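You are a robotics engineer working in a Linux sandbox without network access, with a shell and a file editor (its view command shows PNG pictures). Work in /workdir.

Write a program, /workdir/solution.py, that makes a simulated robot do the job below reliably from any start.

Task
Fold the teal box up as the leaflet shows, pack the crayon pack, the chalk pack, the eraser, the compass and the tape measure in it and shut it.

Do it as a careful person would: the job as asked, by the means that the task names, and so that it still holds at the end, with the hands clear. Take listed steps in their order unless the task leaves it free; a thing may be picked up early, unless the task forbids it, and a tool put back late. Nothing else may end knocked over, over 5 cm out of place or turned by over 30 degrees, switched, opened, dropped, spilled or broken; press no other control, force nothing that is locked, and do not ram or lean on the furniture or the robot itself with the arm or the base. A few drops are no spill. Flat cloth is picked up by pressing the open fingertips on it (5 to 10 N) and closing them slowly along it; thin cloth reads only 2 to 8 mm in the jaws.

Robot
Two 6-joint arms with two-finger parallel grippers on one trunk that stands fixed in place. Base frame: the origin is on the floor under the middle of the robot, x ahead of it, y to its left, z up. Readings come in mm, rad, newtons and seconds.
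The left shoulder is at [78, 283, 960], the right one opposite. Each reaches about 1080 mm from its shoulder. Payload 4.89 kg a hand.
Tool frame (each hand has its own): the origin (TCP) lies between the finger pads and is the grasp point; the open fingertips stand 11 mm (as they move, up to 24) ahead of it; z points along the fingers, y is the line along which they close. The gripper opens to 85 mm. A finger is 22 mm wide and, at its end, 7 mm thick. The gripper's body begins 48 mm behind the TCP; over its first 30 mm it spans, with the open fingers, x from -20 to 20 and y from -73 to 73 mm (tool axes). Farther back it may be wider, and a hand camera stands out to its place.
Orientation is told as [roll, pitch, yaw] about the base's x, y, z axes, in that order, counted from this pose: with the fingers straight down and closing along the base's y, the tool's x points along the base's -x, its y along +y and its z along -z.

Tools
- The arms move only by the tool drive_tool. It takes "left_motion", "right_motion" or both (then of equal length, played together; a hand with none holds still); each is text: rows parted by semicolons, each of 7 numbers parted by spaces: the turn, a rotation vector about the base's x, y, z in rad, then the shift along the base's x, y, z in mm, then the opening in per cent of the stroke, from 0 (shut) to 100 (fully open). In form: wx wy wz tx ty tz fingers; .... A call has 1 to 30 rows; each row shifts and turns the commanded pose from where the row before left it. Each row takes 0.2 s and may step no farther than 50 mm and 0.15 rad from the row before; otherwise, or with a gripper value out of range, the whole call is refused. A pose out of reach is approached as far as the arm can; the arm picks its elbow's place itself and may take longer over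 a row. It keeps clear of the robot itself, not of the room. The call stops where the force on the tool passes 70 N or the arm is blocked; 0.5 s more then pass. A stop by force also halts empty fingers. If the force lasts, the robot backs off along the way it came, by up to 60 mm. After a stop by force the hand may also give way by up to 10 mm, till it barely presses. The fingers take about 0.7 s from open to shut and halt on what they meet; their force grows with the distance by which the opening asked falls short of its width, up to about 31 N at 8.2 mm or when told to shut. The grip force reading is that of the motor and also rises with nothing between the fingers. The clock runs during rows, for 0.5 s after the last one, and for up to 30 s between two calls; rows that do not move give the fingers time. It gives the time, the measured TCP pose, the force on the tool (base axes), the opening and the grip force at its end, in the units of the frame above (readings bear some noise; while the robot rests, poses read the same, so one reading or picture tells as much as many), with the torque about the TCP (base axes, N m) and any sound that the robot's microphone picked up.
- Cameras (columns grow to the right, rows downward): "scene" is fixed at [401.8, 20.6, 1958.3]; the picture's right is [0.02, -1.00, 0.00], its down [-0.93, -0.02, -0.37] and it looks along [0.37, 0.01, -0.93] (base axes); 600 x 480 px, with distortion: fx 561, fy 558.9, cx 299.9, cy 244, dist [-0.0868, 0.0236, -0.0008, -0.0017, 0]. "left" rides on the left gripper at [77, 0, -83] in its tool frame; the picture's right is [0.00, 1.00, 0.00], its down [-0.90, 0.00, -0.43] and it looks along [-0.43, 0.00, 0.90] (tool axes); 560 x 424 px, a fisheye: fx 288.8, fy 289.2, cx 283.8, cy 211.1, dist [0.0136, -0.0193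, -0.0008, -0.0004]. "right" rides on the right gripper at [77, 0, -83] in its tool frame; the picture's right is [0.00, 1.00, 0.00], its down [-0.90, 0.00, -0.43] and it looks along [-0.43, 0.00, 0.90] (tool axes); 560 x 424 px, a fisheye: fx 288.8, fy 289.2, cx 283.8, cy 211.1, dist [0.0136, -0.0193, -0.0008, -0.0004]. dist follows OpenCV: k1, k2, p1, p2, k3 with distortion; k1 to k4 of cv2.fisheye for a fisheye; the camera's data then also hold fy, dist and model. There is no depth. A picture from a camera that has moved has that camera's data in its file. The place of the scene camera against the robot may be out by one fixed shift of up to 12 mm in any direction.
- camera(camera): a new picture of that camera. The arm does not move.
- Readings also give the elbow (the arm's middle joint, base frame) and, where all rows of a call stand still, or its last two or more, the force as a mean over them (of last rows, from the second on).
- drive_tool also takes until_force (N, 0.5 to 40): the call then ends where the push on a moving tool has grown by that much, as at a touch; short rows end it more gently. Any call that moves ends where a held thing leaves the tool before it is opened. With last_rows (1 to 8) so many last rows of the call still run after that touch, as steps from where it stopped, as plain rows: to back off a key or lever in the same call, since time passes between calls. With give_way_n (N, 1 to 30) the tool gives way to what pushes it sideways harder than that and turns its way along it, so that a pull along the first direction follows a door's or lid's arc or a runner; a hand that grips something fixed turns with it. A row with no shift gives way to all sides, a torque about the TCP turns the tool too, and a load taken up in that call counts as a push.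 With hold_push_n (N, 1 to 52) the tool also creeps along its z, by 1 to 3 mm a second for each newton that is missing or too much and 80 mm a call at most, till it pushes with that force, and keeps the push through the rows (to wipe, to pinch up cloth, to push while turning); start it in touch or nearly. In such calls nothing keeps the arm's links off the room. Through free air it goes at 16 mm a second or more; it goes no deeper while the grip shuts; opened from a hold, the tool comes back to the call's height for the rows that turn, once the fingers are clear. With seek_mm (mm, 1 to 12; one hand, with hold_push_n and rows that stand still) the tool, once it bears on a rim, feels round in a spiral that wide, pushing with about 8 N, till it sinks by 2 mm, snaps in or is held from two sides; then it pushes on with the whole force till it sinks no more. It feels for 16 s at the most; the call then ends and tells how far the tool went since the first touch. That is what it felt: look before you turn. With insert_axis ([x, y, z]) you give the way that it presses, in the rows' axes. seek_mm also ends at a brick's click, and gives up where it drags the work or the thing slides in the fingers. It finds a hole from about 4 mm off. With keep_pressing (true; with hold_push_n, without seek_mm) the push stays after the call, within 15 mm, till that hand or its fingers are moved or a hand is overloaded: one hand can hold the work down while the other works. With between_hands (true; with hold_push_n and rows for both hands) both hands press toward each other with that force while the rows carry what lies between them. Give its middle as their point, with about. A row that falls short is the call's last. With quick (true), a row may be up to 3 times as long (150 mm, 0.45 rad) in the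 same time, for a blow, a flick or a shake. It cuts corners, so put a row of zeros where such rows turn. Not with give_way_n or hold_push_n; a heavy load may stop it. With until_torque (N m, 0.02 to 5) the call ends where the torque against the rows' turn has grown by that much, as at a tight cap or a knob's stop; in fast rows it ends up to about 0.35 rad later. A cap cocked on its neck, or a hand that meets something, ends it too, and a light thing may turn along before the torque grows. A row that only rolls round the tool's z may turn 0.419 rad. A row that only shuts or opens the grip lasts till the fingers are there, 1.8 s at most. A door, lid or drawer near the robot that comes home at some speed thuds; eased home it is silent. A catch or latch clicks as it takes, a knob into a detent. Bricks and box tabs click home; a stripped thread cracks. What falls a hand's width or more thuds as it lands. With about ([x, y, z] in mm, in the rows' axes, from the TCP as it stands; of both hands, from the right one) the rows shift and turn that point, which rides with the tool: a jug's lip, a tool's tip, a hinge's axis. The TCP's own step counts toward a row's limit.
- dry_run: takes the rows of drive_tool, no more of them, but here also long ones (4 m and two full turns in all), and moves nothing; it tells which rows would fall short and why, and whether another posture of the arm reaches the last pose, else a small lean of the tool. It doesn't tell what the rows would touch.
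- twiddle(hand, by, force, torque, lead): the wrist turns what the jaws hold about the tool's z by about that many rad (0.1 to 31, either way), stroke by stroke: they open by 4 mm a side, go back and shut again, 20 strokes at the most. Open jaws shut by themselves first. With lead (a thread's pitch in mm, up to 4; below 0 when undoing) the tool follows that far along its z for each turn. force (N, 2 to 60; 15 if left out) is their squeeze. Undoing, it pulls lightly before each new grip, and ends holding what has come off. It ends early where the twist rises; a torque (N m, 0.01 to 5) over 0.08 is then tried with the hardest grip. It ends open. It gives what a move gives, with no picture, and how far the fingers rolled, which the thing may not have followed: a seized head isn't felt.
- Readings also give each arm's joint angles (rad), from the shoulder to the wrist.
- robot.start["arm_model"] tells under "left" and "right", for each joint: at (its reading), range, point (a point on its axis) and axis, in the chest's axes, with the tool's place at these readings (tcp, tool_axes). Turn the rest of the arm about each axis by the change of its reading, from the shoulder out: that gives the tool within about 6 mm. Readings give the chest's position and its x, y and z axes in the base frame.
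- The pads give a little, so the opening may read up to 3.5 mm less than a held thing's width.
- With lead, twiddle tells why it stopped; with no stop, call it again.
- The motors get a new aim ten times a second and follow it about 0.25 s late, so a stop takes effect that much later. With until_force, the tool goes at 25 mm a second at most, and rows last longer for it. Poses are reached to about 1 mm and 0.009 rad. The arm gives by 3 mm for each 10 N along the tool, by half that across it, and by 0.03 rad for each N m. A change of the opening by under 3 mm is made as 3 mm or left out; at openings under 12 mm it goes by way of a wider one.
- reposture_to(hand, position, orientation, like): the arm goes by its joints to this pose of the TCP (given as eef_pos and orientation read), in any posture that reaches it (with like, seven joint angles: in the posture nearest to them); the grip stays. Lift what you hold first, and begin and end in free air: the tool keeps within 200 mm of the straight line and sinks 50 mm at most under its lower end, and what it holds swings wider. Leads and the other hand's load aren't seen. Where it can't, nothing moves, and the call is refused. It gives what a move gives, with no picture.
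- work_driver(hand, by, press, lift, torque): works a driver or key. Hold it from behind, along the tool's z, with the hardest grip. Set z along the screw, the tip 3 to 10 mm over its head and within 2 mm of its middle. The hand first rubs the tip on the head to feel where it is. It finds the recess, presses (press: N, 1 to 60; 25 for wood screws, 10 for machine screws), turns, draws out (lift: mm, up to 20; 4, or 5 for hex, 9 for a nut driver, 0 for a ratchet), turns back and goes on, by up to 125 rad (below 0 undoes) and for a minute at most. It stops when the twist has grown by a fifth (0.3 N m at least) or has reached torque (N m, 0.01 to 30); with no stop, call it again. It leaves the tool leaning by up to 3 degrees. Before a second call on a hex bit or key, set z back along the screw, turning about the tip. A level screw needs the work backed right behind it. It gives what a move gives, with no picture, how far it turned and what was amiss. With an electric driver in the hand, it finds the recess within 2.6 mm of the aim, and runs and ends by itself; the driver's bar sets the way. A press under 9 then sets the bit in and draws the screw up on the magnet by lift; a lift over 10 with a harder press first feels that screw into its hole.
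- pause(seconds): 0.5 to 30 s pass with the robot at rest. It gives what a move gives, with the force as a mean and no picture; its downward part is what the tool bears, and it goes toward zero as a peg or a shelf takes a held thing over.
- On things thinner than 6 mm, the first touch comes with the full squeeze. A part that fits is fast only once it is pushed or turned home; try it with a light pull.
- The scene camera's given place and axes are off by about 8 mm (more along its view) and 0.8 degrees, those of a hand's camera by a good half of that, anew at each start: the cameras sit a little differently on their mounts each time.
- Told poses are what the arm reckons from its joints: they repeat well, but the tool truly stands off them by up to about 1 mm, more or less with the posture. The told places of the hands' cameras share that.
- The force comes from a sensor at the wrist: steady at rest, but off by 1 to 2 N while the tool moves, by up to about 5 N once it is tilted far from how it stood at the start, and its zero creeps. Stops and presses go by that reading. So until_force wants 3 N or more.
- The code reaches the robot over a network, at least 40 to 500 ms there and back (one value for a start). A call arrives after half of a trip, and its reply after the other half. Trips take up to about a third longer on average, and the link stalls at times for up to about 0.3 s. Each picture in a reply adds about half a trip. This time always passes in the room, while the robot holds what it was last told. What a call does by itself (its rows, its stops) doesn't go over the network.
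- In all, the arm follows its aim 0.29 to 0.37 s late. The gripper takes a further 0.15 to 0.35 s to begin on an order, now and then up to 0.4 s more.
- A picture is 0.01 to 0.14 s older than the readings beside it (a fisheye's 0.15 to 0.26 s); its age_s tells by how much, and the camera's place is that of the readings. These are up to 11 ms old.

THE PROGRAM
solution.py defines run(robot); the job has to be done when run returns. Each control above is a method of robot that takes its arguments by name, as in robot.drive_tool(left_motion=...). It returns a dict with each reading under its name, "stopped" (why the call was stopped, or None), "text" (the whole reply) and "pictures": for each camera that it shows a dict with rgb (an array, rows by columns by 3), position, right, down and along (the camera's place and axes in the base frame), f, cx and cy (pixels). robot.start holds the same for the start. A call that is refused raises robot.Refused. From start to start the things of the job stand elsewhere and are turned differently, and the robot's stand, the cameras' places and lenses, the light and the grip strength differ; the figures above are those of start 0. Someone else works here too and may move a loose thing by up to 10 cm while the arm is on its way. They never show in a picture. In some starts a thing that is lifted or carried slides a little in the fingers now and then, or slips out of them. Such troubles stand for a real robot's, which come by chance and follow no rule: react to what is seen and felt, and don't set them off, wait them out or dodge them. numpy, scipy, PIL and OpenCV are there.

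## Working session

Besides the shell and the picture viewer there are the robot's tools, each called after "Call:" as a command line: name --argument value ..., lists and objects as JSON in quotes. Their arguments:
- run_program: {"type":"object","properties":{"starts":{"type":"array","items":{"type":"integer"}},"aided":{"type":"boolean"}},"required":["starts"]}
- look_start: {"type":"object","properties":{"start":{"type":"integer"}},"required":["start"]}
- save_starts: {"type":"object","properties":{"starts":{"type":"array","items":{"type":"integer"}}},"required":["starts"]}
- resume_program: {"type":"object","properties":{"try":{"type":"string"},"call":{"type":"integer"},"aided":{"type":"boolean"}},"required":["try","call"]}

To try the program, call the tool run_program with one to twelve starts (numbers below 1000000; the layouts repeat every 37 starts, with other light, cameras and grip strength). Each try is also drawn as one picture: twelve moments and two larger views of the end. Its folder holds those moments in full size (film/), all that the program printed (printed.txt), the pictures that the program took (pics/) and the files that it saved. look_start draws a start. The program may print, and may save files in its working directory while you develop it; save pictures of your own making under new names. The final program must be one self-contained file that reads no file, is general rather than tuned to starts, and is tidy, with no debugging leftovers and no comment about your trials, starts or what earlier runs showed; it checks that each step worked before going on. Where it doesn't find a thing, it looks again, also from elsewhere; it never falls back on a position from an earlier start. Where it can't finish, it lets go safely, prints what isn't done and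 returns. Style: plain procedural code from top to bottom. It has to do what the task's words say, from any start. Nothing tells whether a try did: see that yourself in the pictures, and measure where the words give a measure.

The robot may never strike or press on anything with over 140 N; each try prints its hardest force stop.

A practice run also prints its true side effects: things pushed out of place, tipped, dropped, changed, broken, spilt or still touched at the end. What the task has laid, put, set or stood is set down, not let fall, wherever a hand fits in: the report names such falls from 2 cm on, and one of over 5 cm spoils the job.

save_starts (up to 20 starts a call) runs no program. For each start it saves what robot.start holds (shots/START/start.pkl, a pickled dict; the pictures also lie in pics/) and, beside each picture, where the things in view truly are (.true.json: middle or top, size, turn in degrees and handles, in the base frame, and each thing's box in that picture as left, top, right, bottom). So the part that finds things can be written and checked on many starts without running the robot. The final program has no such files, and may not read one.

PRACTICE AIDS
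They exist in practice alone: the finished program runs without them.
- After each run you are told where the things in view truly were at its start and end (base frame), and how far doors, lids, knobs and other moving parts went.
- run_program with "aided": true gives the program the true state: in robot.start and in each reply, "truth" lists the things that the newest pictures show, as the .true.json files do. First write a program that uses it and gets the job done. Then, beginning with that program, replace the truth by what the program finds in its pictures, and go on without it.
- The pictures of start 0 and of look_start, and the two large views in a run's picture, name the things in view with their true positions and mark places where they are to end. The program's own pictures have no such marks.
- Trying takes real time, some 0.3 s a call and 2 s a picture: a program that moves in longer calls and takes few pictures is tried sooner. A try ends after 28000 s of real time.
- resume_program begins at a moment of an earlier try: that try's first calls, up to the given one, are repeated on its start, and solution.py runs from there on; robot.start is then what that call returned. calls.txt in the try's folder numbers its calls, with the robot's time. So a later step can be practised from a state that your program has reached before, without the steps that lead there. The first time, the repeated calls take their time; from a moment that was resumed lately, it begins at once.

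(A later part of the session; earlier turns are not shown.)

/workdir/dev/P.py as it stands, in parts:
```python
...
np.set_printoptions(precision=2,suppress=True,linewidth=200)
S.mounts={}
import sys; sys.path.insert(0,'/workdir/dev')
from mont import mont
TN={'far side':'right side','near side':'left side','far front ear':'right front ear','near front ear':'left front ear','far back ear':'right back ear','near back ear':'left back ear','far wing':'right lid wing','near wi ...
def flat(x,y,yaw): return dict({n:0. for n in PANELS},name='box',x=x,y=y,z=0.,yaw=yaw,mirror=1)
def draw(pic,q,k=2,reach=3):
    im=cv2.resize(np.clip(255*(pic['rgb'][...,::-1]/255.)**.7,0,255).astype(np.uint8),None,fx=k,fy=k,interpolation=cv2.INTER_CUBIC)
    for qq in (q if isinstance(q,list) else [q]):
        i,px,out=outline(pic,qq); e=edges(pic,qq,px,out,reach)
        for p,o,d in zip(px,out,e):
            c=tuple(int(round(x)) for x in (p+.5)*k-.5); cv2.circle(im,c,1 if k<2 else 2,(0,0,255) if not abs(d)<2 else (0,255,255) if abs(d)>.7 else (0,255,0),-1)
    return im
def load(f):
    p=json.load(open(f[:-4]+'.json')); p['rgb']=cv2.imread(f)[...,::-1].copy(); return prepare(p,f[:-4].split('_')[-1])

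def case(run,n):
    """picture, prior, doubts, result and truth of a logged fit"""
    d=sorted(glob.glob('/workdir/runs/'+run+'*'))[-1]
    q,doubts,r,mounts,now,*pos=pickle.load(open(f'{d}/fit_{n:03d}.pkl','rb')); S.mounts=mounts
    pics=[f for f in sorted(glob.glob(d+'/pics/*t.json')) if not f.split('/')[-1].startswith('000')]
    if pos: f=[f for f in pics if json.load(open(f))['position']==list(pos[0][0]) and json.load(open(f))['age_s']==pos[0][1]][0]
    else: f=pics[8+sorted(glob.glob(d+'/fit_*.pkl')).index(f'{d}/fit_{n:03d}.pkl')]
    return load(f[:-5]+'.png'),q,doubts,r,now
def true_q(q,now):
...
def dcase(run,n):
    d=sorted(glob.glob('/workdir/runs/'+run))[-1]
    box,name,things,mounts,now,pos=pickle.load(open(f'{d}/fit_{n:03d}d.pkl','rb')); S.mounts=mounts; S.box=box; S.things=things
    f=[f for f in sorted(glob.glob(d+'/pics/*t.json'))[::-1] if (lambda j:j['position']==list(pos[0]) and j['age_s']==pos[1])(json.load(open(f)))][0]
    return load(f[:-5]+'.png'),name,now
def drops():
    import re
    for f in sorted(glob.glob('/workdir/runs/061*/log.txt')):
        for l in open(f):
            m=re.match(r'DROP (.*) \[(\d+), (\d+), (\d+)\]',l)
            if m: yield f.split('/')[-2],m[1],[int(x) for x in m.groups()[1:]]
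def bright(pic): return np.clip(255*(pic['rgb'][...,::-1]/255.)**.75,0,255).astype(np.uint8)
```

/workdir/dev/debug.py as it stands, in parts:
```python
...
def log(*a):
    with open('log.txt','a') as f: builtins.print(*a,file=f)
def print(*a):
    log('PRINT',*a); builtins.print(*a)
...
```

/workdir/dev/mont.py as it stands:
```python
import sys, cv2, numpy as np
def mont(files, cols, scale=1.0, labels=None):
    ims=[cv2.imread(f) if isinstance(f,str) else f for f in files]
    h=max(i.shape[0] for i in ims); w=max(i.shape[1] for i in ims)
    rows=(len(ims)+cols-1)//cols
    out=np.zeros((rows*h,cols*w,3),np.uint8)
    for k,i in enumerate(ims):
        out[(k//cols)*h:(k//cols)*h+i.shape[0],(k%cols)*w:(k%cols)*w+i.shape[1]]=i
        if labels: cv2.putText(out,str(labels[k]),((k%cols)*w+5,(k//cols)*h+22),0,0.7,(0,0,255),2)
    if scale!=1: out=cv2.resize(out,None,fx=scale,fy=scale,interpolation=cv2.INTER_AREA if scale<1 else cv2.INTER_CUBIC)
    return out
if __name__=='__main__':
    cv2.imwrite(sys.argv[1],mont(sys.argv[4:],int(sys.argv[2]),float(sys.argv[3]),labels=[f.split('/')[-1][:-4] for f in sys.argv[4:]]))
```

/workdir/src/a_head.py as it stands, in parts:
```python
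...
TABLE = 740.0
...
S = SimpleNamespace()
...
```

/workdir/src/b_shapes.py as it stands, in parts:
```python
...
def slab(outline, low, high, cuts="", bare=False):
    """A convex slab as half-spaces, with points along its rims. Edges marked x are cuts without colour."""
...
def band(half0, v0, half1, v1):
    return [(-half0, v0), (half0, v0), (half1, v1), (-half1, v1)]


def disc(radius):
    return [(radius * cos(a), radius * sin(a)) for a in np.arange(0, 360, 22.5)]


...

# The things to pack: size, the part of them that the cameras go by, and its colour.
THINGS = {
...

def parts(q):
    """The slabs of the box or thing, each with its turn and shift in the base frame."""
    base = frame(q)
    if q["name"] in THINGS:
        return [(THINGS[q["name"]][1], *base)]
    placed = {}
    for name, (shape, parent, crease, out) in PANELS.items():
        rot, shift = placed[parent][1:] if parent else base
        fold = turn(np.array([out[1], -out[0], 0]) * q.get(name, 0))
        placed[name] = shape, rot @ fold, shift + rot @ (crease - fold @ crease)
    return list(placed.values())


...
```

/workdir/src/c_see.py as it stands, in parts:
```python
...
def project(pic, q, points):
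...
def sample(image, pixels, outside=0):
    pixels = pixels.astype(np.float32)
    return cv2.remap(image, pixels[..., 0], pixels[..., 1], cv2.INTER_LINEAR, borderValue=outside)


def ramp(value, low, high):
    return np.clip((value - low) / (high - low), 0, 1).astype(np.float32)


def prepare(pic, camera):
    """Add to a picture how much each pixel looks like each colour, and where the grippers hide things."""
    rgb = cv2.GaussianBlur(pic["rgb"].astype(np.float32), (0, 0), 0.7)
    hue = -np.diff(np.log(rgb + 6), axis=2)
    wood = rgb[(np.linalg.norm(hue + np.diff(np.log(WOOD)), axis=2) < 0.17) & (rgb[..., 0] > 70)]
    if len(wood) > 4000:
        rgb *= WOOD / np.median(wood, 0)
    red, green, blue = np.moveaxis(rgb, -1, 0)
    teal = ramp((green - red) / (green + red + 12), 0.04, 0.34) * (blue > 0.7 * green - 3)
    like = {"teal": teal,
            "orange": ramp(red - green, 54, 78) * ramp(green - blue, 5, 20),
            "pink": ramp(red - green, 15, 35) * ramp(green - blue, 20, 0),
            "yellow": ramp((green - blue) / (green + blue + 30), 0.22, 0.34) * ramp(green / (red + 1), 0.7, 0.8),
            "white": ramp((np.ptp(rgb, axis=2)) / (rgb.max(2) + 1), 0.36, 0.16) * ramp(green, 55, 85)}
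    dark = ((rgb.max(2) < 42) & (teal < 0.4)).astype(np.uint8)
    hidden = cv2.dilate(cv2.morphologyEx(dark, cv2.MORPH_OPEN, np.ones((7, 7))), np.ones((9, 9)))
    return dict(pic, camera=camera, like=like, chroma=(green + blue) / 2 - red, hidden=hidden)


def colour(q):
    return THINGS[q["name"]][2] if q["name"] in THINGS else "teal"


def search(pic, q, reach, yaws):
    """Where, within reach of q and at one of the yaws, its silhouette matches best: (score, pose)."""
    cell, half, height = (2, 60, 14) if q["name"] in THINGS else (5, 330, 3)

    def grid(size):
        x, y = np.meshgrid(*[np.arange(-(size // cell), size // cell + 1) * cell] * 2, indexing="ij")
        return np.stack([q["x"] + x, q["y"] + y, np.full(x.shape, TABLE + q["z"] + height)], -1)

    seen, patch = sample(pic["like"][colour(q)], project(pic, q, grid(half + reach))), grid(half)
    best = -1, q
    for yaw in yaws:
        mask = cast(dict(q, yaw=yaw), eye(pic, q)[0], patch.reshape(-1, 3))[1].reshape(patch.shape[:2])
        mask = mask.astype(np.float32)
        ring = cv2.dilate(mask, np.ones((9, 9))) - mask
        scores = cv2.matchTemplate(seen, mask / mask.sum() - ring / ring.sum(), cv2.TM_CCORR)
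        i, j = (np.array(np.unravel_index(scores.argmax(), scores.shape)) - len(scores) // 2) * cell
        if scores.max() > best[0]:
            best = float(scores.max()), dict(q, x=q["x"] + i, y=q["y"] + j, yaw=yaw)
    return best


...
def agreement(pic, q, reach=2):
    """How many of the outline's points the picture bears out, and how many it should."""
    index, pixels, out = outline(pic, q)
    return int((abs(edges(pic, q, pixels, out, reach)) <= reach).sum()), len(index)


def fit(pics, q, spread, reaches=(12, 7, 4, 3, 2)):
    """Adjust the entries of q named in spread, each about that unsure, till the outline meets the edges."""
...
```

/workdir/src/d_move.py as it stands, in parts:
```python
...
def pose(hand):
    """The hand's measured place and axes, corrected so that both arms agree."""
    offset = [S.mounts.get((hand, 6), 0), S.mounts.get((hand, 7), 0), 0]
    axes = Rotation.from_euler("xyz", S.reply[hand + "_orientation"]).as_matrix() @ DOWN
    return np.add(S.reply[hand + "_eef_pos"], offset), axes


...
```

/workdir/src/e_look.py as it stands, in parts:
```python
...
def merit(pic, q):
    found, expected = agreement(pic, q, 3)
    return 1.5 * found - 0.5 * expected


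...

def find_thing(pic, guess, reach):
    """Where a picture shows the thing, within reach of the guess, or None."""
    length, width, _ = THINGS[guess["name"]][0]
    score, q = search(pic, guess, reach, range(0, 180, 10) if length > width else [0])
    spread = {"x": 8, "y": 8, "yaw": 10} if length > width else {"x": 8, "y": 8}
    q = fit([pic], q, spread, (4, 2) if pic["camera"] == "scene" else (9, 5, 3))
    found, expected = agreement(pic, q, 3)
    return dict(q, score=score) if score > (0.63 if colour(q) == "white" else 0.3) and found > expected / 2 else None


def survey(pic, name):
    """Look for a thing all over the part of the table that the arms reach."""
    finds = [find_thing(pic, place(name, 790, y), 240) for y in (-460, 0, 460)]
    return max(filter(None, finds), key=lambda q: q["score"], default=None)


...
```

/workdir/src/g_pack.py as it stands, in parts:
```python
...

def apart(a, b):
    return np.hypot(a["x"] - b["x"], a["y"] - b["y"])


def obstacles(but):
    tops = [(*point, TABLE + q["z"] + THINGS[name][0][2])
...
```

View /workdir/v/a.png

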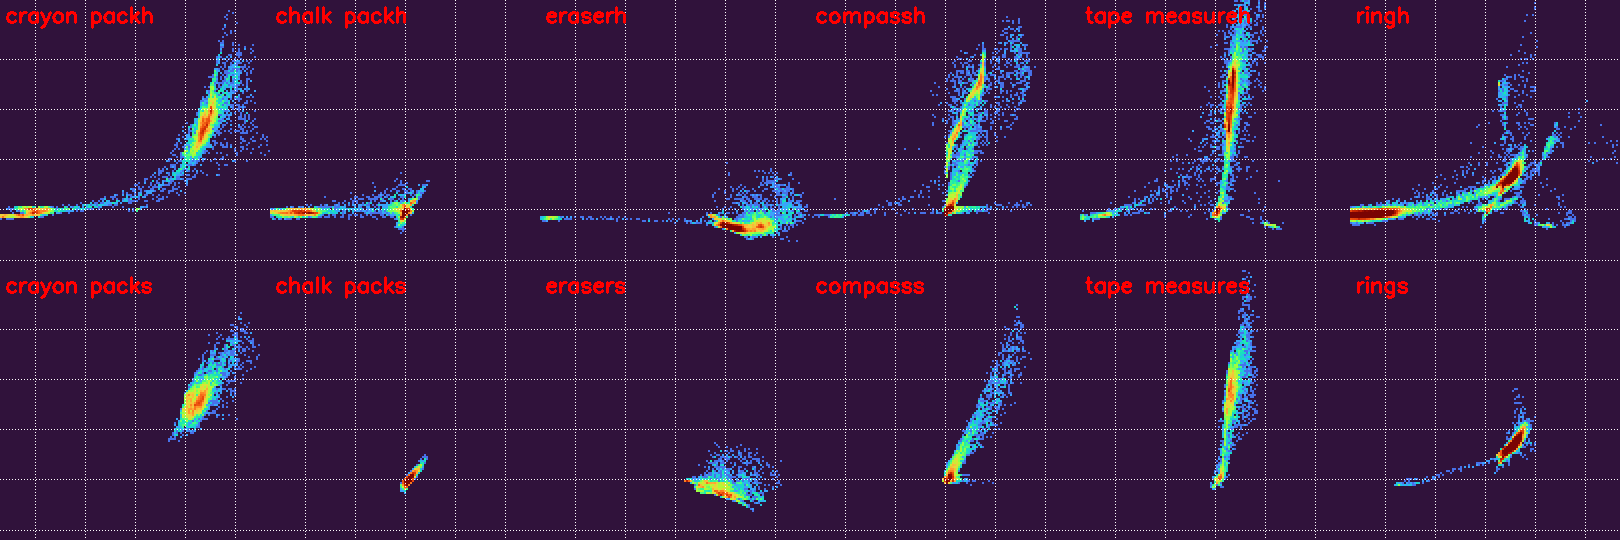

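```bash
cd /workdir; cp -r src /tmp/src_061; python3 - <<'E'
def sub(f,a,b):
    s=open(f).read(); assert s.count(a)==1,(f,a); open(f,'w').write(s.replace(a,b))
s=open('src/b_shapes.py').read()
i=s.index('# The things to pack'); j=s.index('def parts(q)')
s=s[:i]+'''
def block(length, width, height, tint):
    """A block lying flat, and standing on its long side."""
    return [((length, w, h), slab(band(length / 2, -w / 2, length / 2, w / 2), 0, h), tint)
            for w, h in ((width, height), (height, width))]


# The things to pack, and each way that they can lie: size, the part that the cameras go by, its colour.
THINGS = {
    "tape measure": [((50, 50, 19), slab(disc(25.3), 2, 17), "yellow")],
    "compass": [((48, 48, 17), slab(disc(20.5), 16, 17), "white"), ((48, 48, 17), slab(disc(24.3), 0, 17), "yellow")],
    "crayon pack": block(90, 46, 18, "orange"),
    "chalk pack": block(84, 36, 20, "white"),
    "eraser": block(56, 26, 17, "pink")}

WOOD = np.array([180, 140, 100], np.float32)


def place(name, x, y, yaw=0.0, z=0.0, lie=0):
    """The pose of the box or a thing: where the middle of its underside is, and how it is turned."""
    return dict(name=name, x=x, y=y, z=z, yaw=yaw, pitch=0.0, roll=0.0, mirror=1, lie=lie)


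def frame(q):
    """The axes and the origin of a pose."""
    axes = Rotation.from_euler("ZYX", [q["yaw"], q["pitch"], q["roll"]], degrees=True).as_matrix()
    return axes * (1, q["mirror"], 1), np.array([q["x"], q["y"], TABLE + q["z"]])


def size(q):
    return THINGS[q["name"]][q["lie"]][0]


def is_round(q):
    return q["name"] in THINGS and size(q)[0] == size(q)[1]


def colour(q):
    return THINGS[q["name"]][q["lie"]][2] if q["name"] in THINGS else "teal"


def apart(a, b):
    return np.hypot(a["x"] - b["x"], a["y"] - b["y"])


def tilt(q):
    return np.hypot(q["pitch"], q["roll"])


'''+s[j:]
s=s.replace('return [(THINGS[q["name"]][1], *base)]','return [(THINGS[q["name"]][q["lie"]][1], *base)]')
open('src/b_shapes.py','w').write(s)

s=open('src/c_see.py').read()
i=s.index('    like = {"teal"'); j=s.index('    dark = ')
s=s[:i]+'''    rg, gb = np.log((red + 6) / (green + 6)), np.log((green + 6) / (blue + 6))
    like = {"teal": teal,
            "orange": ramp(rg, 0.36, 0.52) * ramp(gb, 0.2, 0.4),
            "pink": ramp(rg - gb, 0.08, 0.3) * ramp(gb, 0.45, 0.3) * ramp(red, 30, 50),
            "yellow": ramp(gb - 1.3 * rg, 0.2, 0.45) * ramp(gb, 0.35, 0.6),
            "white": ramp(rg, -0.6, -0.25) * ramp(rg + gb, 0.44, 0.2) * ramp(rg - gb, 0.35, 0.2) * ramp(red, 35, 65)}
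'''+s[j:]
i=s.index('def colour(q)'); j=s.index('def search(')
s=s[:i]+s[j:]
s=s.replace('''    cell, half, height = (2, 60, 14) if q["name"] in THINGS else (5, 330, 3)

    def grid(size):
        x, y = np.meshgrid(*[np.arange(-(size // cell), size // cell + 1) * cell] * 2, indexing="ij")
        return np.stack([q["x"] + x, q["y"] + y, np.full(x.shape, TABLE + q["z"] + height)], -1)

    seen, patch = sample(pic["like"][colour(q)], project(pic, q, grid(half + reach))), grid(half)
''','''    cell, half, height = (2, 60, size(q)[2] - 4) if q["name"] in THINGS else (5, 330, 3)

    def grid(span):
        x, y = np.meshgrid(*[np.arange(-(span // cell), span // cell + 1) * cell] * 2, indexing="ij")
        return np.stack([q["x"] + x, q["y"] + y, np.full(x.shape, TABLE + q["z"] + height)], -1)

    area, patch = grid(half + reach), grid(half)
    seen = sample(pic["like"][colour(q)], project(pic, q, area))
    for twin in S.things.values():
        if is_round(q) and twin and is_round(twin) and twin["name"] != q["name"] and colour(twin) == colour(q):
            seen[np.hypot(area[..., 0] - twin["x"], area[..., 1] - twin["y"]) < 24] = 0
''')
open('src/c_see.py','w').write(s)

s=open('src/e_look.py').read()
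i=s.index('def find_thing('); j=s.index('def survey(')
s=s[:i]+'''def unsure(q, **spread):
    """The spread for fitting a thing; a round thing's yaw does not show."""
    return {"x": 8, "y": 8, **spread, **({} if is_round(q) else {"yaw": 10})}


def find_thing(pic, guess, reach):
    """Where a picture shows the thing, within reach of the guess and taken to lie level, or None."""
    finds = []
    for lie in range(len(THINGS[guess["name"]])):
        q = dict(guess, lie=lie, pitch=0.0, roll=0.0)
        score, q = search(pic, q, reach, [0] if is_round(q) else range(0, 180, 10))
        q = fit([pic], q, unsure(q), (4, 2) if pic["camera"] == "scene" else (9, 5, 3))
        least = 0.35 if q["name"] == "tape measure" else 0.55
        finds += [dict(q, score=score)] * (score > least)
    return max(finds, key=lambda q: q["score"], default=None)


def measure(pics, guess):
    """The full pose of a thing, which may lean on something, from pictures of it; None if they do not agree."""
    finds = []
    for lie in range(len(THINGS[guess["name"]])):
        for roll, pitch in ((0, 0), (25, 0), (-25, 0), (0, 20), (0, -20)):
            q = dict(guess, lie=lie, roll=roll, pitch=pitch, z=guess["z"] + (abs(roll) + abs(pitch)) / 2.5)
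            q = fit(pics, search(pics[0], q, 16, [q["yaw"]])[1], unsure(q, z=12), (20, 10))
            finds.append(fit(pics, q, unsure(q, z=10, pitch=12, roll=12), (10, 6, 4, 3)))
    for z in (0.0, 3.0):
        q = dict(finds[5 * guess["lie"]], z=z, pitch=0.0, roll=0.0)
        finds.append(fit(pics, q, unsure(q), (6, 4, 3)))
    return finds


'''+s[j:]
open('src/e_look.py','w').write(s)
sub('src/g_pack.py','''def apart(a, b):
    return np.hypot(a["x"] - b["x"], a["y"] - b["y"])


''','')
sub('dev/P.py','S.mounts={}\n','S.mounts={}; S.things={}\ndef upg(q): return q and {**place("",0,0),**q}\n')
sub('dev/P.py','S.box=box; S.things=things','S.box=upg(box); S.things={k:upg(v) for k,v in things.items()}')
sub('dev/P.py',"z=0.,yaw=yaw,mirror=1)","z=0.,yaw=yaw,mirror=1,pitch=0.,roll=0.,lie=0)")
sub('dev/P.py',"return load(f[:-5]+'.png'),q,doubts,r,now","return load(f[:-5]+'.png'),upg(q),doubts,upg(r),now")
E
cat > /tmp/a.py <<'E'
exec(open('/workdir/dev/P.py').read())
data=[]
for run,name,ns in drops():
    pics=[];t=None
    for n in ns:
        pic,_,now=dcase(run,n); pics.append(pic); t=now.get(name,t)
    if not t: continue
    data.append((run,name,[{k:p[k] for k in p if k not in('like','chroma','hidden')} for p in pics],t,S.box,S.things,S.mounts))
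pickle.dump(data,open('/workdir/dev/drops.pkl','wb'))
E
python3 /tmp/a.py
cat > /tmp/b.py <<'E'
exec(open('/workdir/dev/P.py').read())
for run,name,pics,t,S.box,S.things,S.mounts in pickle.load(open('/workdir/dev/drops.pkl','rb')):
    pics=[prepare(p,p['camera']) for p in pics]; c=np.array(t['centre'])
    if np.linalg.norm(project(pics[0],{},c)-(280,180))>190: continue
    t0=time.time(); q=find_thing(pics[0],place(name,c[0]+30,c[1]-40),140)
    if not q: print(run[9:],name[:6],'NONE',t['tilt']); continue
    fs=measure(pics[1:],q)
    def sc(r):
        a=np.sum([agreement(p,r,2) for p in pics[1:]],0); return a
    def err(r): 
        R,o=frame(r); e=c-(o+R[:,2]*size(r)[2]/2); return f"l{r['lie']} e{e.round(0)} t{tilt(r):.0f} {sc(r)}"
    b=max(fs[:-2],key=lambda r:sc(r)[0]/(sc(r)[1]+4)); f=max(fs[-2:],key=lambda r:sc(r)[0]/(sc(r)[1]+4))
    print(run[9:],name[:6],f"T{t['tilt']} z{t['foot_top_z'][0]-740:.0f} s{q['score']:.2f}",err(b),'|',err(f),f'{time.time()-t0:.1f}s')
E
python3 /tmp/b.py | sed -e 's/\. / /g; s/\.\]/]/g; s/  */ /g; s/\[ /[/g'
```

```text
0 tape m T180 z0 s0.92 l0 e[-1 -0 -2] t8 [59 62] | l0 e[-1 -0 -4] t0 [60 64] 0.1s
0 crayon T0 z3 s0.95 l0 e[-0 0 -0] t10 [64 64] | l0 e[-0 1 0] t0 [64 64] 0.2s
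0 eraser T180 z0 s0.92 l0 e[1 0 -3] t11 [40 40] | l0 e[1 -0 -4] t0 [38 40] 0.2s
1 crayon T0 z3 s0.94 l0 e[-0 0 -5] t25 [49 61] | l0 e[-1 -2 0] t0 [42 61] 0.2s
1 chalk T90 z3 s0.77 l1 e[0 -5 -4] t21 [39 50] | l1 e[-0 -14 3] t0 [14 49] 0.2s
1 eraser NONE 180
10 tape m T0 z0 s0.71 l0 e[-1 0 -1] t1 [64 65] | l0 e[-1 1 -0] t0 [63 65] 0.1s
10 crayon T13 z3 s0.66 l0 e[1 -2 -1] t14 [63 64] | l0 e[-5 -3 10] t0 [27 64] 0.2s
10 chalk T30 z3 s0.63 l0 e[1 -0 -2] t29 [56 56] | l0 e[-2 7 23] t0 [20 56] 0.2s
10 eraser T0 z0 s0.85 l1 e[1 3 -9] t30 [21 29] | l0 e[-0 0 -4] t0 [21 35] 0.2s
11 tape m T174 z-1 s0.90 l0 e[-1 -2 -0] t5 [66 66] | l0 e[-1 -3 -0] t0 [64 64] 0.1s
11 compas T180 z3 s0.91 l1 e[-2 0 -4] t15 [57 61] | l1 e[-2 1 -0] t0 [41 60] 0.1s
11 crayon T3 z7 s0.93 l0 e[-2 0 -0] t14 [56 64] | l0 e[-1 -3 6] t0 [36 64] 0.2s
11 chalk T1 z3 s0.85 l0 e[-2 0 -3] t2 [56 56] | l0 e[-2 0 0] t0 [46 56] 0.2s
11 eraser T90 z0 s0.89 l1 e[-1 -1 -2] t51 [28 36] | l1 e[-2 -1 -3] t0 [24 36] 0.2s
12 tape m T0 z0 s0.68 l0 e[2 -0 -11] t32 [48 61] | l0 e[1 -2 -0] t0 [40 62] 0.1s
12 compas T0 z3 s0.89 l0 e[-1 -1 -2] t4 [39 39] | l0 e[-1 -1 -0] t0 [35 36] 0.1s
12 crayon T180 z3 s0.91 l0 e[-1 -0 -4] t15 [56 62] | l0 e[-1 -1 0] t0 [43 62] 0.2s
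12 chalk T37 z3 s0.84 l0 e[-1 -0 -2] t39 [49 54] | l0 e[3 -7 18] t0 [18 56] 0.2s
12 eraser T0 z19 s0.85 l1 e[0 2 -8] t26 [36 36] | l0 e[-6 -7 16] t0 [10 40] 0.2s
13 tape m T180 z0 s0.93 l0 e[2 -1 -2] t7 [61 65] | l0 e[1 0 -0] t0 [62 64] 0.1s
13 eraser T0 z0 s0.92 l1 e[2 4 -9] t27 [25 26] | l0 e[1 2 -4] t0 [25 33] 0.2s
14 compas T0 z3 s0.89 l0 e[-0 1 -2] t1 [38 38] | l0 e[-0 1 -0] t0 [39 39] 0.1s
14 chalk T3 z4 s0.89 l0 e[1 0 -2] t6 [53 56] | l0 e[1 1 2] t0 [29 56] 0.2s
14 eraser T0 z0 s0.91 l0 e[-1 0 -1] t8 [40 40] | l0 e[-1 1 -0] t0 [38 40] 0.2s
3 tape m T180 z0 s0.90 l0 e[-1 3 -2] t7 [53 55] | l0 e[-1 2 -4] t0 [53 55] 0.1s
3 compas T0 z3 s0.86 l0 e[-0 0 -4] t9 [36 38] | l0 e[0 1 -0] t0 [36 38] 0.1s
3 chalk T1 z3 s0.90 l0 e[1 1 -3] t3 [50 55] | l0 e[2 1 0] t0 [41 55] 0.2s
3 eraser T0 z0 s0.92 l0 e[2 2 -6] t24 [38 40] | l0 e[1 1 -4] t0 [33 40] 0.2s
4 compas T0 z0 s0.92 l0 e[1 -1 -3] t4 [39 39] | l0 e[1 -1 -0] t0 [38 38] 0.1s
4 crayon T26 z3 s0.82 l0 e[0 -1 1] t26 [61 64] | l0 e[2 -2 21] t0 [23 64] 0.2s
4 chalk T1 z4 s0.91 l0 e[-0 -1 -3] t1 [55 56] | l0 e[-0 -0 1] t0 [41 56] 0.2s
4 eraser T0 z0 s0.89 l0 e[1 -2 -4] t10 [36 40] | l0 e[1 -2 -4] t0 [34 40] 0.2s
7 tape m T180 z3 s0.90 l0 e[2 1 -4] t11 [64 64] | l0 e[3 1 -0] t0 [45 62] 0.1s
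7 chalk T0 z3 s0.91 l0 e[2 2 -8] t33 [55 56] | l0 e[2 -0 0] t0 [29 56] 0.2s
7 eraser T90 z0 s0.87 l1 e[1 -0 -3] t5 [22 29] | l1 e[1 -1 -3] t0 [21 28] 0.2s
8 compas T180 z0 s0.92 l1 e[1 -1 -8] t27 [54 60] | l1 e[1 -2 -4] t0 [51 63] 0.1s
8 chalk T15 z4 s0.79 l0 e[-0 -1 -2] t9 [53 56] | l0 e[-1 -7 8] t0 [28 56] 0.2s
8 eraser T180 z3 s0.84 l0 e[-0 -2 -7] t41 [38 40] | l0 e[-2 -1 -0] t0 [32 40] 0.2s
```

```bash
cd /workdir; cat > /tmp/c.py <<'E'
exec(open('/workdir/dev/P.py').read())
ims=[]
for run,name,pics,t,S.box,S.things,S.mounts in pickle.load(open('/workdir/dev/drops.pkl','rb')):
    if f'{run[9:]} {name[:5]}' not in ('7 chalk','8 erase','12 crayo','8 compa','10 erase'): continue
    pics=[prepare(p,p['camera']) for p in pics]; c=np.array(t['centre'])
    q=place(name,c[0],c[1],t['yaw'],t['foot_top_z'][0]-740,int(name=='compass'))
    for p in pics[1:]:
        u,v=project(p,{},c).astype(int)
        a=np.pad(draw(p,q,4),((300,300),(300,300),(0,0)))[4*v+100:4*v+500:,4*u+100:4*u+500]
        ims.append(a)
cv2.imwrite('/workdir/v/a.png',mont(ims,4,1))
E
python3 /tmp/c.py
```

```text
(no output)
```

View /workdir/v/a.png

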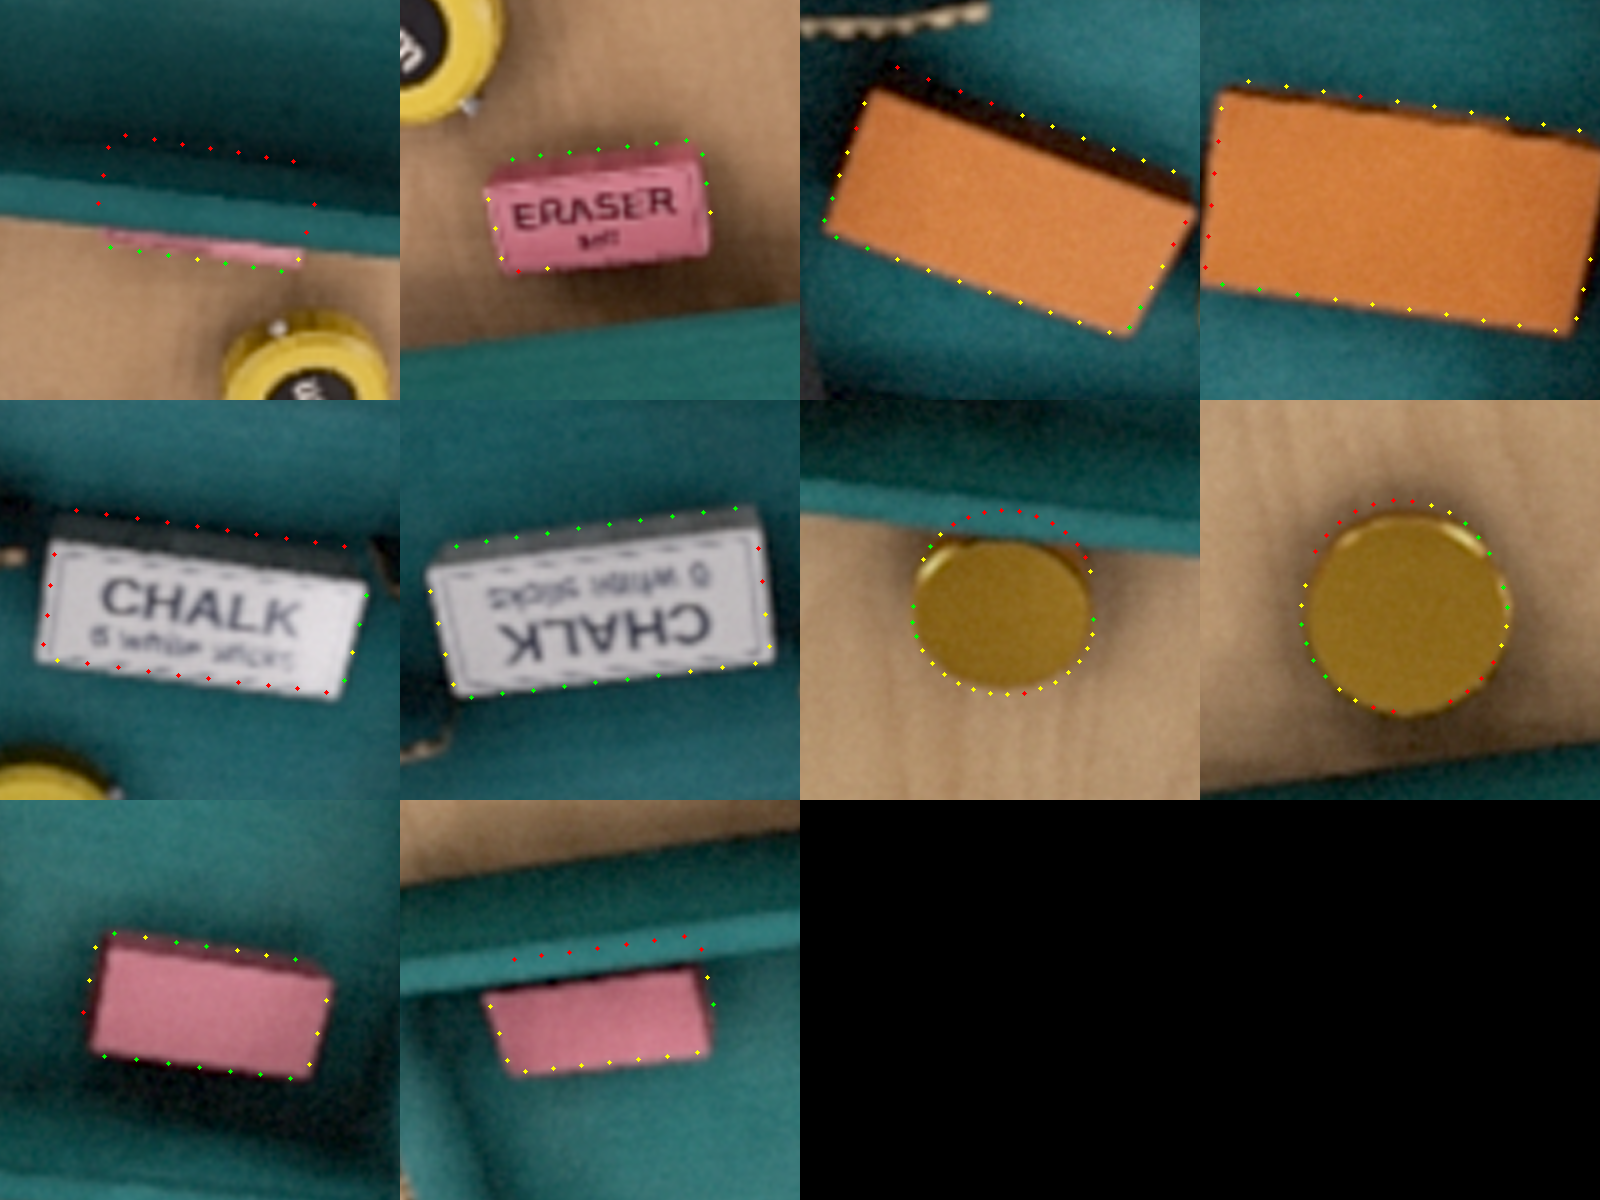

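```bash
cd /workdir; cat > dev/sub.py <<'E'
def sub(f,a,b,n=1):
    f='/workdir/'+f; s=open(f).read(); assert s.count(a)==n,(f,a,s.count(a)); open(f,'w').write(s.replace(a,b))
def cut(f,a,b,new):
    f='/workdir/'+f; s=open(f).read(); i=s.index(a); j=s.index(b,i) if b else len(s); open(f,'w').write(s[:i]+new+s[j:])
E
python3 - <<'E'
import sys; sys.path.insert(0,'dev'); from sub import *
sub('src/b_shapes.py','w / 2), 0, h), tint)','w / 2), h - 0.5, h), tint)')
sub('src/b_shapes.py','slab(disc(25.3), 2, 17)','slab(disc(25.3), 15, 16)')
sub('src/b_shapes.py','slab(disc(24.3), 0, 17)','slab(disc(24.3), 15, 16)')
cut('src/c_see.py','    like = {"teal"','    dark = ','''    like = {"orange": ramp(rg, 0.36, 0.52) * ramp(gb, 0.2, 0.4),
            "pink": ramp(rg - gb, 0.08, 0.3) * ramp(gb, 0.45, 0.3),
            "yellow": ramp(gb - 1.3 * rg, 0.2, 0.45) * ramp(gb, 0.35, 0.6),
            "white": ramp(rg, -0.6, -0.25) * ramp(rg + gb, 0.44, 0.2) * ramp(rg - gb, 0.35, 0.2)}
    for tint in like.values():
        # Only a thing's top counts: its flanks are darker.
        tint *= ramp(red / np.maximum(70, cv2.dilate(red * tint, np.ones((15, 15)))), 0.35, 0.85)
    like["teal"] = teal
''')
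E
python3 /tmp/b.py | sed -e 's/\. / /g; s/\.\]/]/g; s/  */ /g; s/\[ /[/g; s/-0/0/g; s/ 0\..s$//'
```

```text
0 tape m T180 z0 s0.88 l0 e[-1 0 -3] t5 [75 76] | l0 e[-2 1 0] t0 [68 72]
0 crayon T0 z3 s0.85 l0 e[0 1 1] t2 [86 86] | l0 e[0 1 3] t0 [76 76]
0 eraser T180 z0 s0.89 l0 e[1 0 -2] t3 [66 66] | l0 e[1 1 0] t0 [59 59]
1 crayon T0 z3 s0.82 l0 e[0 -1 0] t1 [63 73] | l0 e[0 0 0] t0 [62 73]
1 chalk T90 z3 s0.85 l1 e[0 0 -1] t1 [58 58] | l1 e[0 0 0] t0 [58 58]
1 eraser NONE 180
10 tape m T0 z0 s0.54 l0 e[-2 1 -2] t5 [76 76] | l0 e[-2 1 0] t0 [76 76]
10 crayon T13 z3 s0.64 l0 e[0 -2 0] t14 [92 92] | l0 e[1 0 10] t0 [47 80]
10 chalk T30 z3 s0.56 l0 e[0 0 0] t30 [63 64] | l0 e[1 4 20] t0 [33 64]
10 eraser T0 z0 s0.77 l0 e[1 -2 -14] t53 [36 40] | l0 e[0 0 0] t0 [27 41]
11 tape m T174 z-1 s0.82 l0 e[-1 -3 -1] t5 [70 70] | l0 e[0 -3 0] t0 [70 70]
11 compas T180 z3 s0.91 l1 e[-1 1 -3] t5 [63 69] | l1 e[-2 0 0] t0 [57 72]
11 crayon T3 z7 s0.85 l0 e[-1 0 1] t6 [72 86] | l0 e[-1 0 6] t0 [47 76]
11 chalk T1 z3 s0.79 l0 e[-2 0 0] t1 [92 92] | l0 e[-2 0 0] t0 [92 92]
11 eraser T90 z0 s0.89 l0 e[-1 -1 -5] t38 [56 56] | l1 e[-1 1 -3] t0 [29 44]
12 tape m T0 z0 s0.55 l0 e[1 -1 -2] t7 [78 84] | l0 e[1 -1 0] t0 [64 74]
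12 compas T0 z3 s0.87 l0 e[-1 -1 -2] t4 [39 39] | l0 e[-1 -1 0] t0 [36 36]
12 crayon T180 z3 s0.91 l0 e[-1 0 0] t1 [84 84] | l0 e[-1 0 0] t0 [84 84]
12 chalk T37 z3 s0.60 l0 e[0 -1 -1] t37 [84 84] | l0 e[-2 -1 18] t0 [31 65]
12 eraser T0 z19 s0.75 l1 e[0 2 -5] t20 [50 54] | l0 e[-6 -2 18] t0 [20 52]
13 tape m T180 z0 s0.88 l0 e[1 0 -3] t3 [76 76] | l0 e[1 1 0] t0 [76 76]
13 eraser T0 z0 s0.77 l0 e[2 0 -8] t34 [45 50] | l0 e[1 3 -4] t0 [41 49]
14 compas T0 z3 s0.85 l0 e[0 1 -2] t1 [38 38] | l0 e[0 1 0] t0 [39 39]
14 chalk T3 z4 s0.81 l0 e[0 0 0] t3 [66 68] | l0 e[0 1 2] t0 [66 68]
14 eraser T0 z0 s0.82 l0 e[-1 4 3] t3 [52 59] | l0 e[0 1 0] t0 [46 56]
3 tape m T180 z0 s0.83 l0 e[-2 2 -2] t3 [59 60] | l0 e[-3 3 0] t0 [58 60]
3 compas T0 z3 s0.86 l0 e[0 1 -3] t5 [36 36] | l0 e[0 1 0] t0 [38 38]
3 chalk T1 z3 s0.80 l0 e[1 1 0] t1 [78 78] | l0 e[1 1 0] t0 [68 68]
3 eraser T0 z0 s0.80 l0 e[1 1 -2] t5 [54 56] | l0 e[1 2 0] t0 [44 46]
4 compas T0 z0 s0.88 l0 e[0 -1 -3] t4 [39 39] | l0 e[0 -1 0] t0 [38 38]
4 crayon T26 z3 s0.75 l0 e[2 -1 1] t24 [74 80] | l0 e[0 -5 21] t0 [45 82]
4 chalk T1 z4 s0.80 l0 e[0 -1 0] t1 [72 72] | l0 e[0 -1 1] t0 [68 68]
4 eraser T0 z0 s0.83 l0 e[0 0 -2] t1 [56 57] | l0 e[0 -1 -4] t0 [56 57]
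7 tape m T180 z3 s0.90 l0 e[2 1 0] t5 [71 80] | l0 e[2 1 0] t0 [69 74]
7 chalk T0 z3 s0.79 l0 e[1 1 0] t1 [64 64] | l0 e[1 1 0] t0 [64 64]
7 eraser T90 z0 s0.88 l1 e[1 -1 -1] t5 [42 42] | l1 e[1 1 0] t0 [37 37]
8 compas T180 z0 s0.90 l1 e[1 -1 -1] t6 [84 84] | l1 e[1 -1 0] t0 [69 74]
8 chalk T15 z4 s0.77 l0 e[-1 -1 0] t15 [78 78] | l0 e[-1 -4 8] t0 [38 68]
8 eraser T180 z3 s0.93 l0 e[0 -1 -1] t2 [53 53] | l0 e[-1 -1 0] t0 [46 46]
```

```bash
cd /workdir; cat > /tmp/a.py <<'E'
exec(open('/workdir/dev/P.py').read())
ims=[]
for run,n in (('060_start5',325),('060_start2',303),('060_start17',318)):
    pic,q,doubts,r,now=case(run,n)
    print([(a,merit(pic,{**r,'lid':float(a)})) for a in range(70,100,3)])
    R,o=frame(r); g=np.stack(np.meshgrid(np.arange(-110,110,.5),np.arange(-90,90,.5),indexing='ij'),-1)
    P=np.concatenate([g,np.full(g.shape[:2]+(1,),50.)],-1)@R.T+o
    im=sample(bright(pic),project(pic,r,P)).copy(); im[::20,::4]=255; im[::4,::20]=255
    t=sample(pic['like']['teal'],project(pic,r,P))
    a=np.flatnonzero(np.diff((t[:,100:260].mean(1)>.5)*1)); b=np.flatnonzero(np.diff((t[100:340].mean(0)>.5)*1)); print(a/2-110,b/2-90)
    ims+=[im]
ims.append(draw(pic,r,1))
cv2.imwrite('/workdir/v/a.png',mont(ims,4,1))
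E
python3 /tmp/a.py
```

```text
[(70, 45.0), (73, 47.0), (76, 47.0), (79, 46.0), (82, 48.5), (85, 48.5), (88, 53.0), (91, 68.0), (94, 76.0), (97, 67.0)]
[-99.5 -86.   88.   99.5] [-80.5 -56.   67.5  77. ]
[(70, 15.0), (73, 18.0), (76, 16.5), (79, 16.5), (82, 18.0), (85, 21.0), (88, 28.5), (91, 39.5), (94, 43.5), (97, 38.5)]
[-97.5 -86.   89.   99. ] [-81.  -58.   67.   75.5]
[(70, 26.0), (73, 28.0), (76, 29.0), (79, 29.5), (82, 32.0), (85, 31.0), (88, 35.5), (91, 46.5), (94, 60.5), (97, 50.5)]
[-99.  -86.5  87.   98.5] [-80.5 -56.5  67.   76.5]
```

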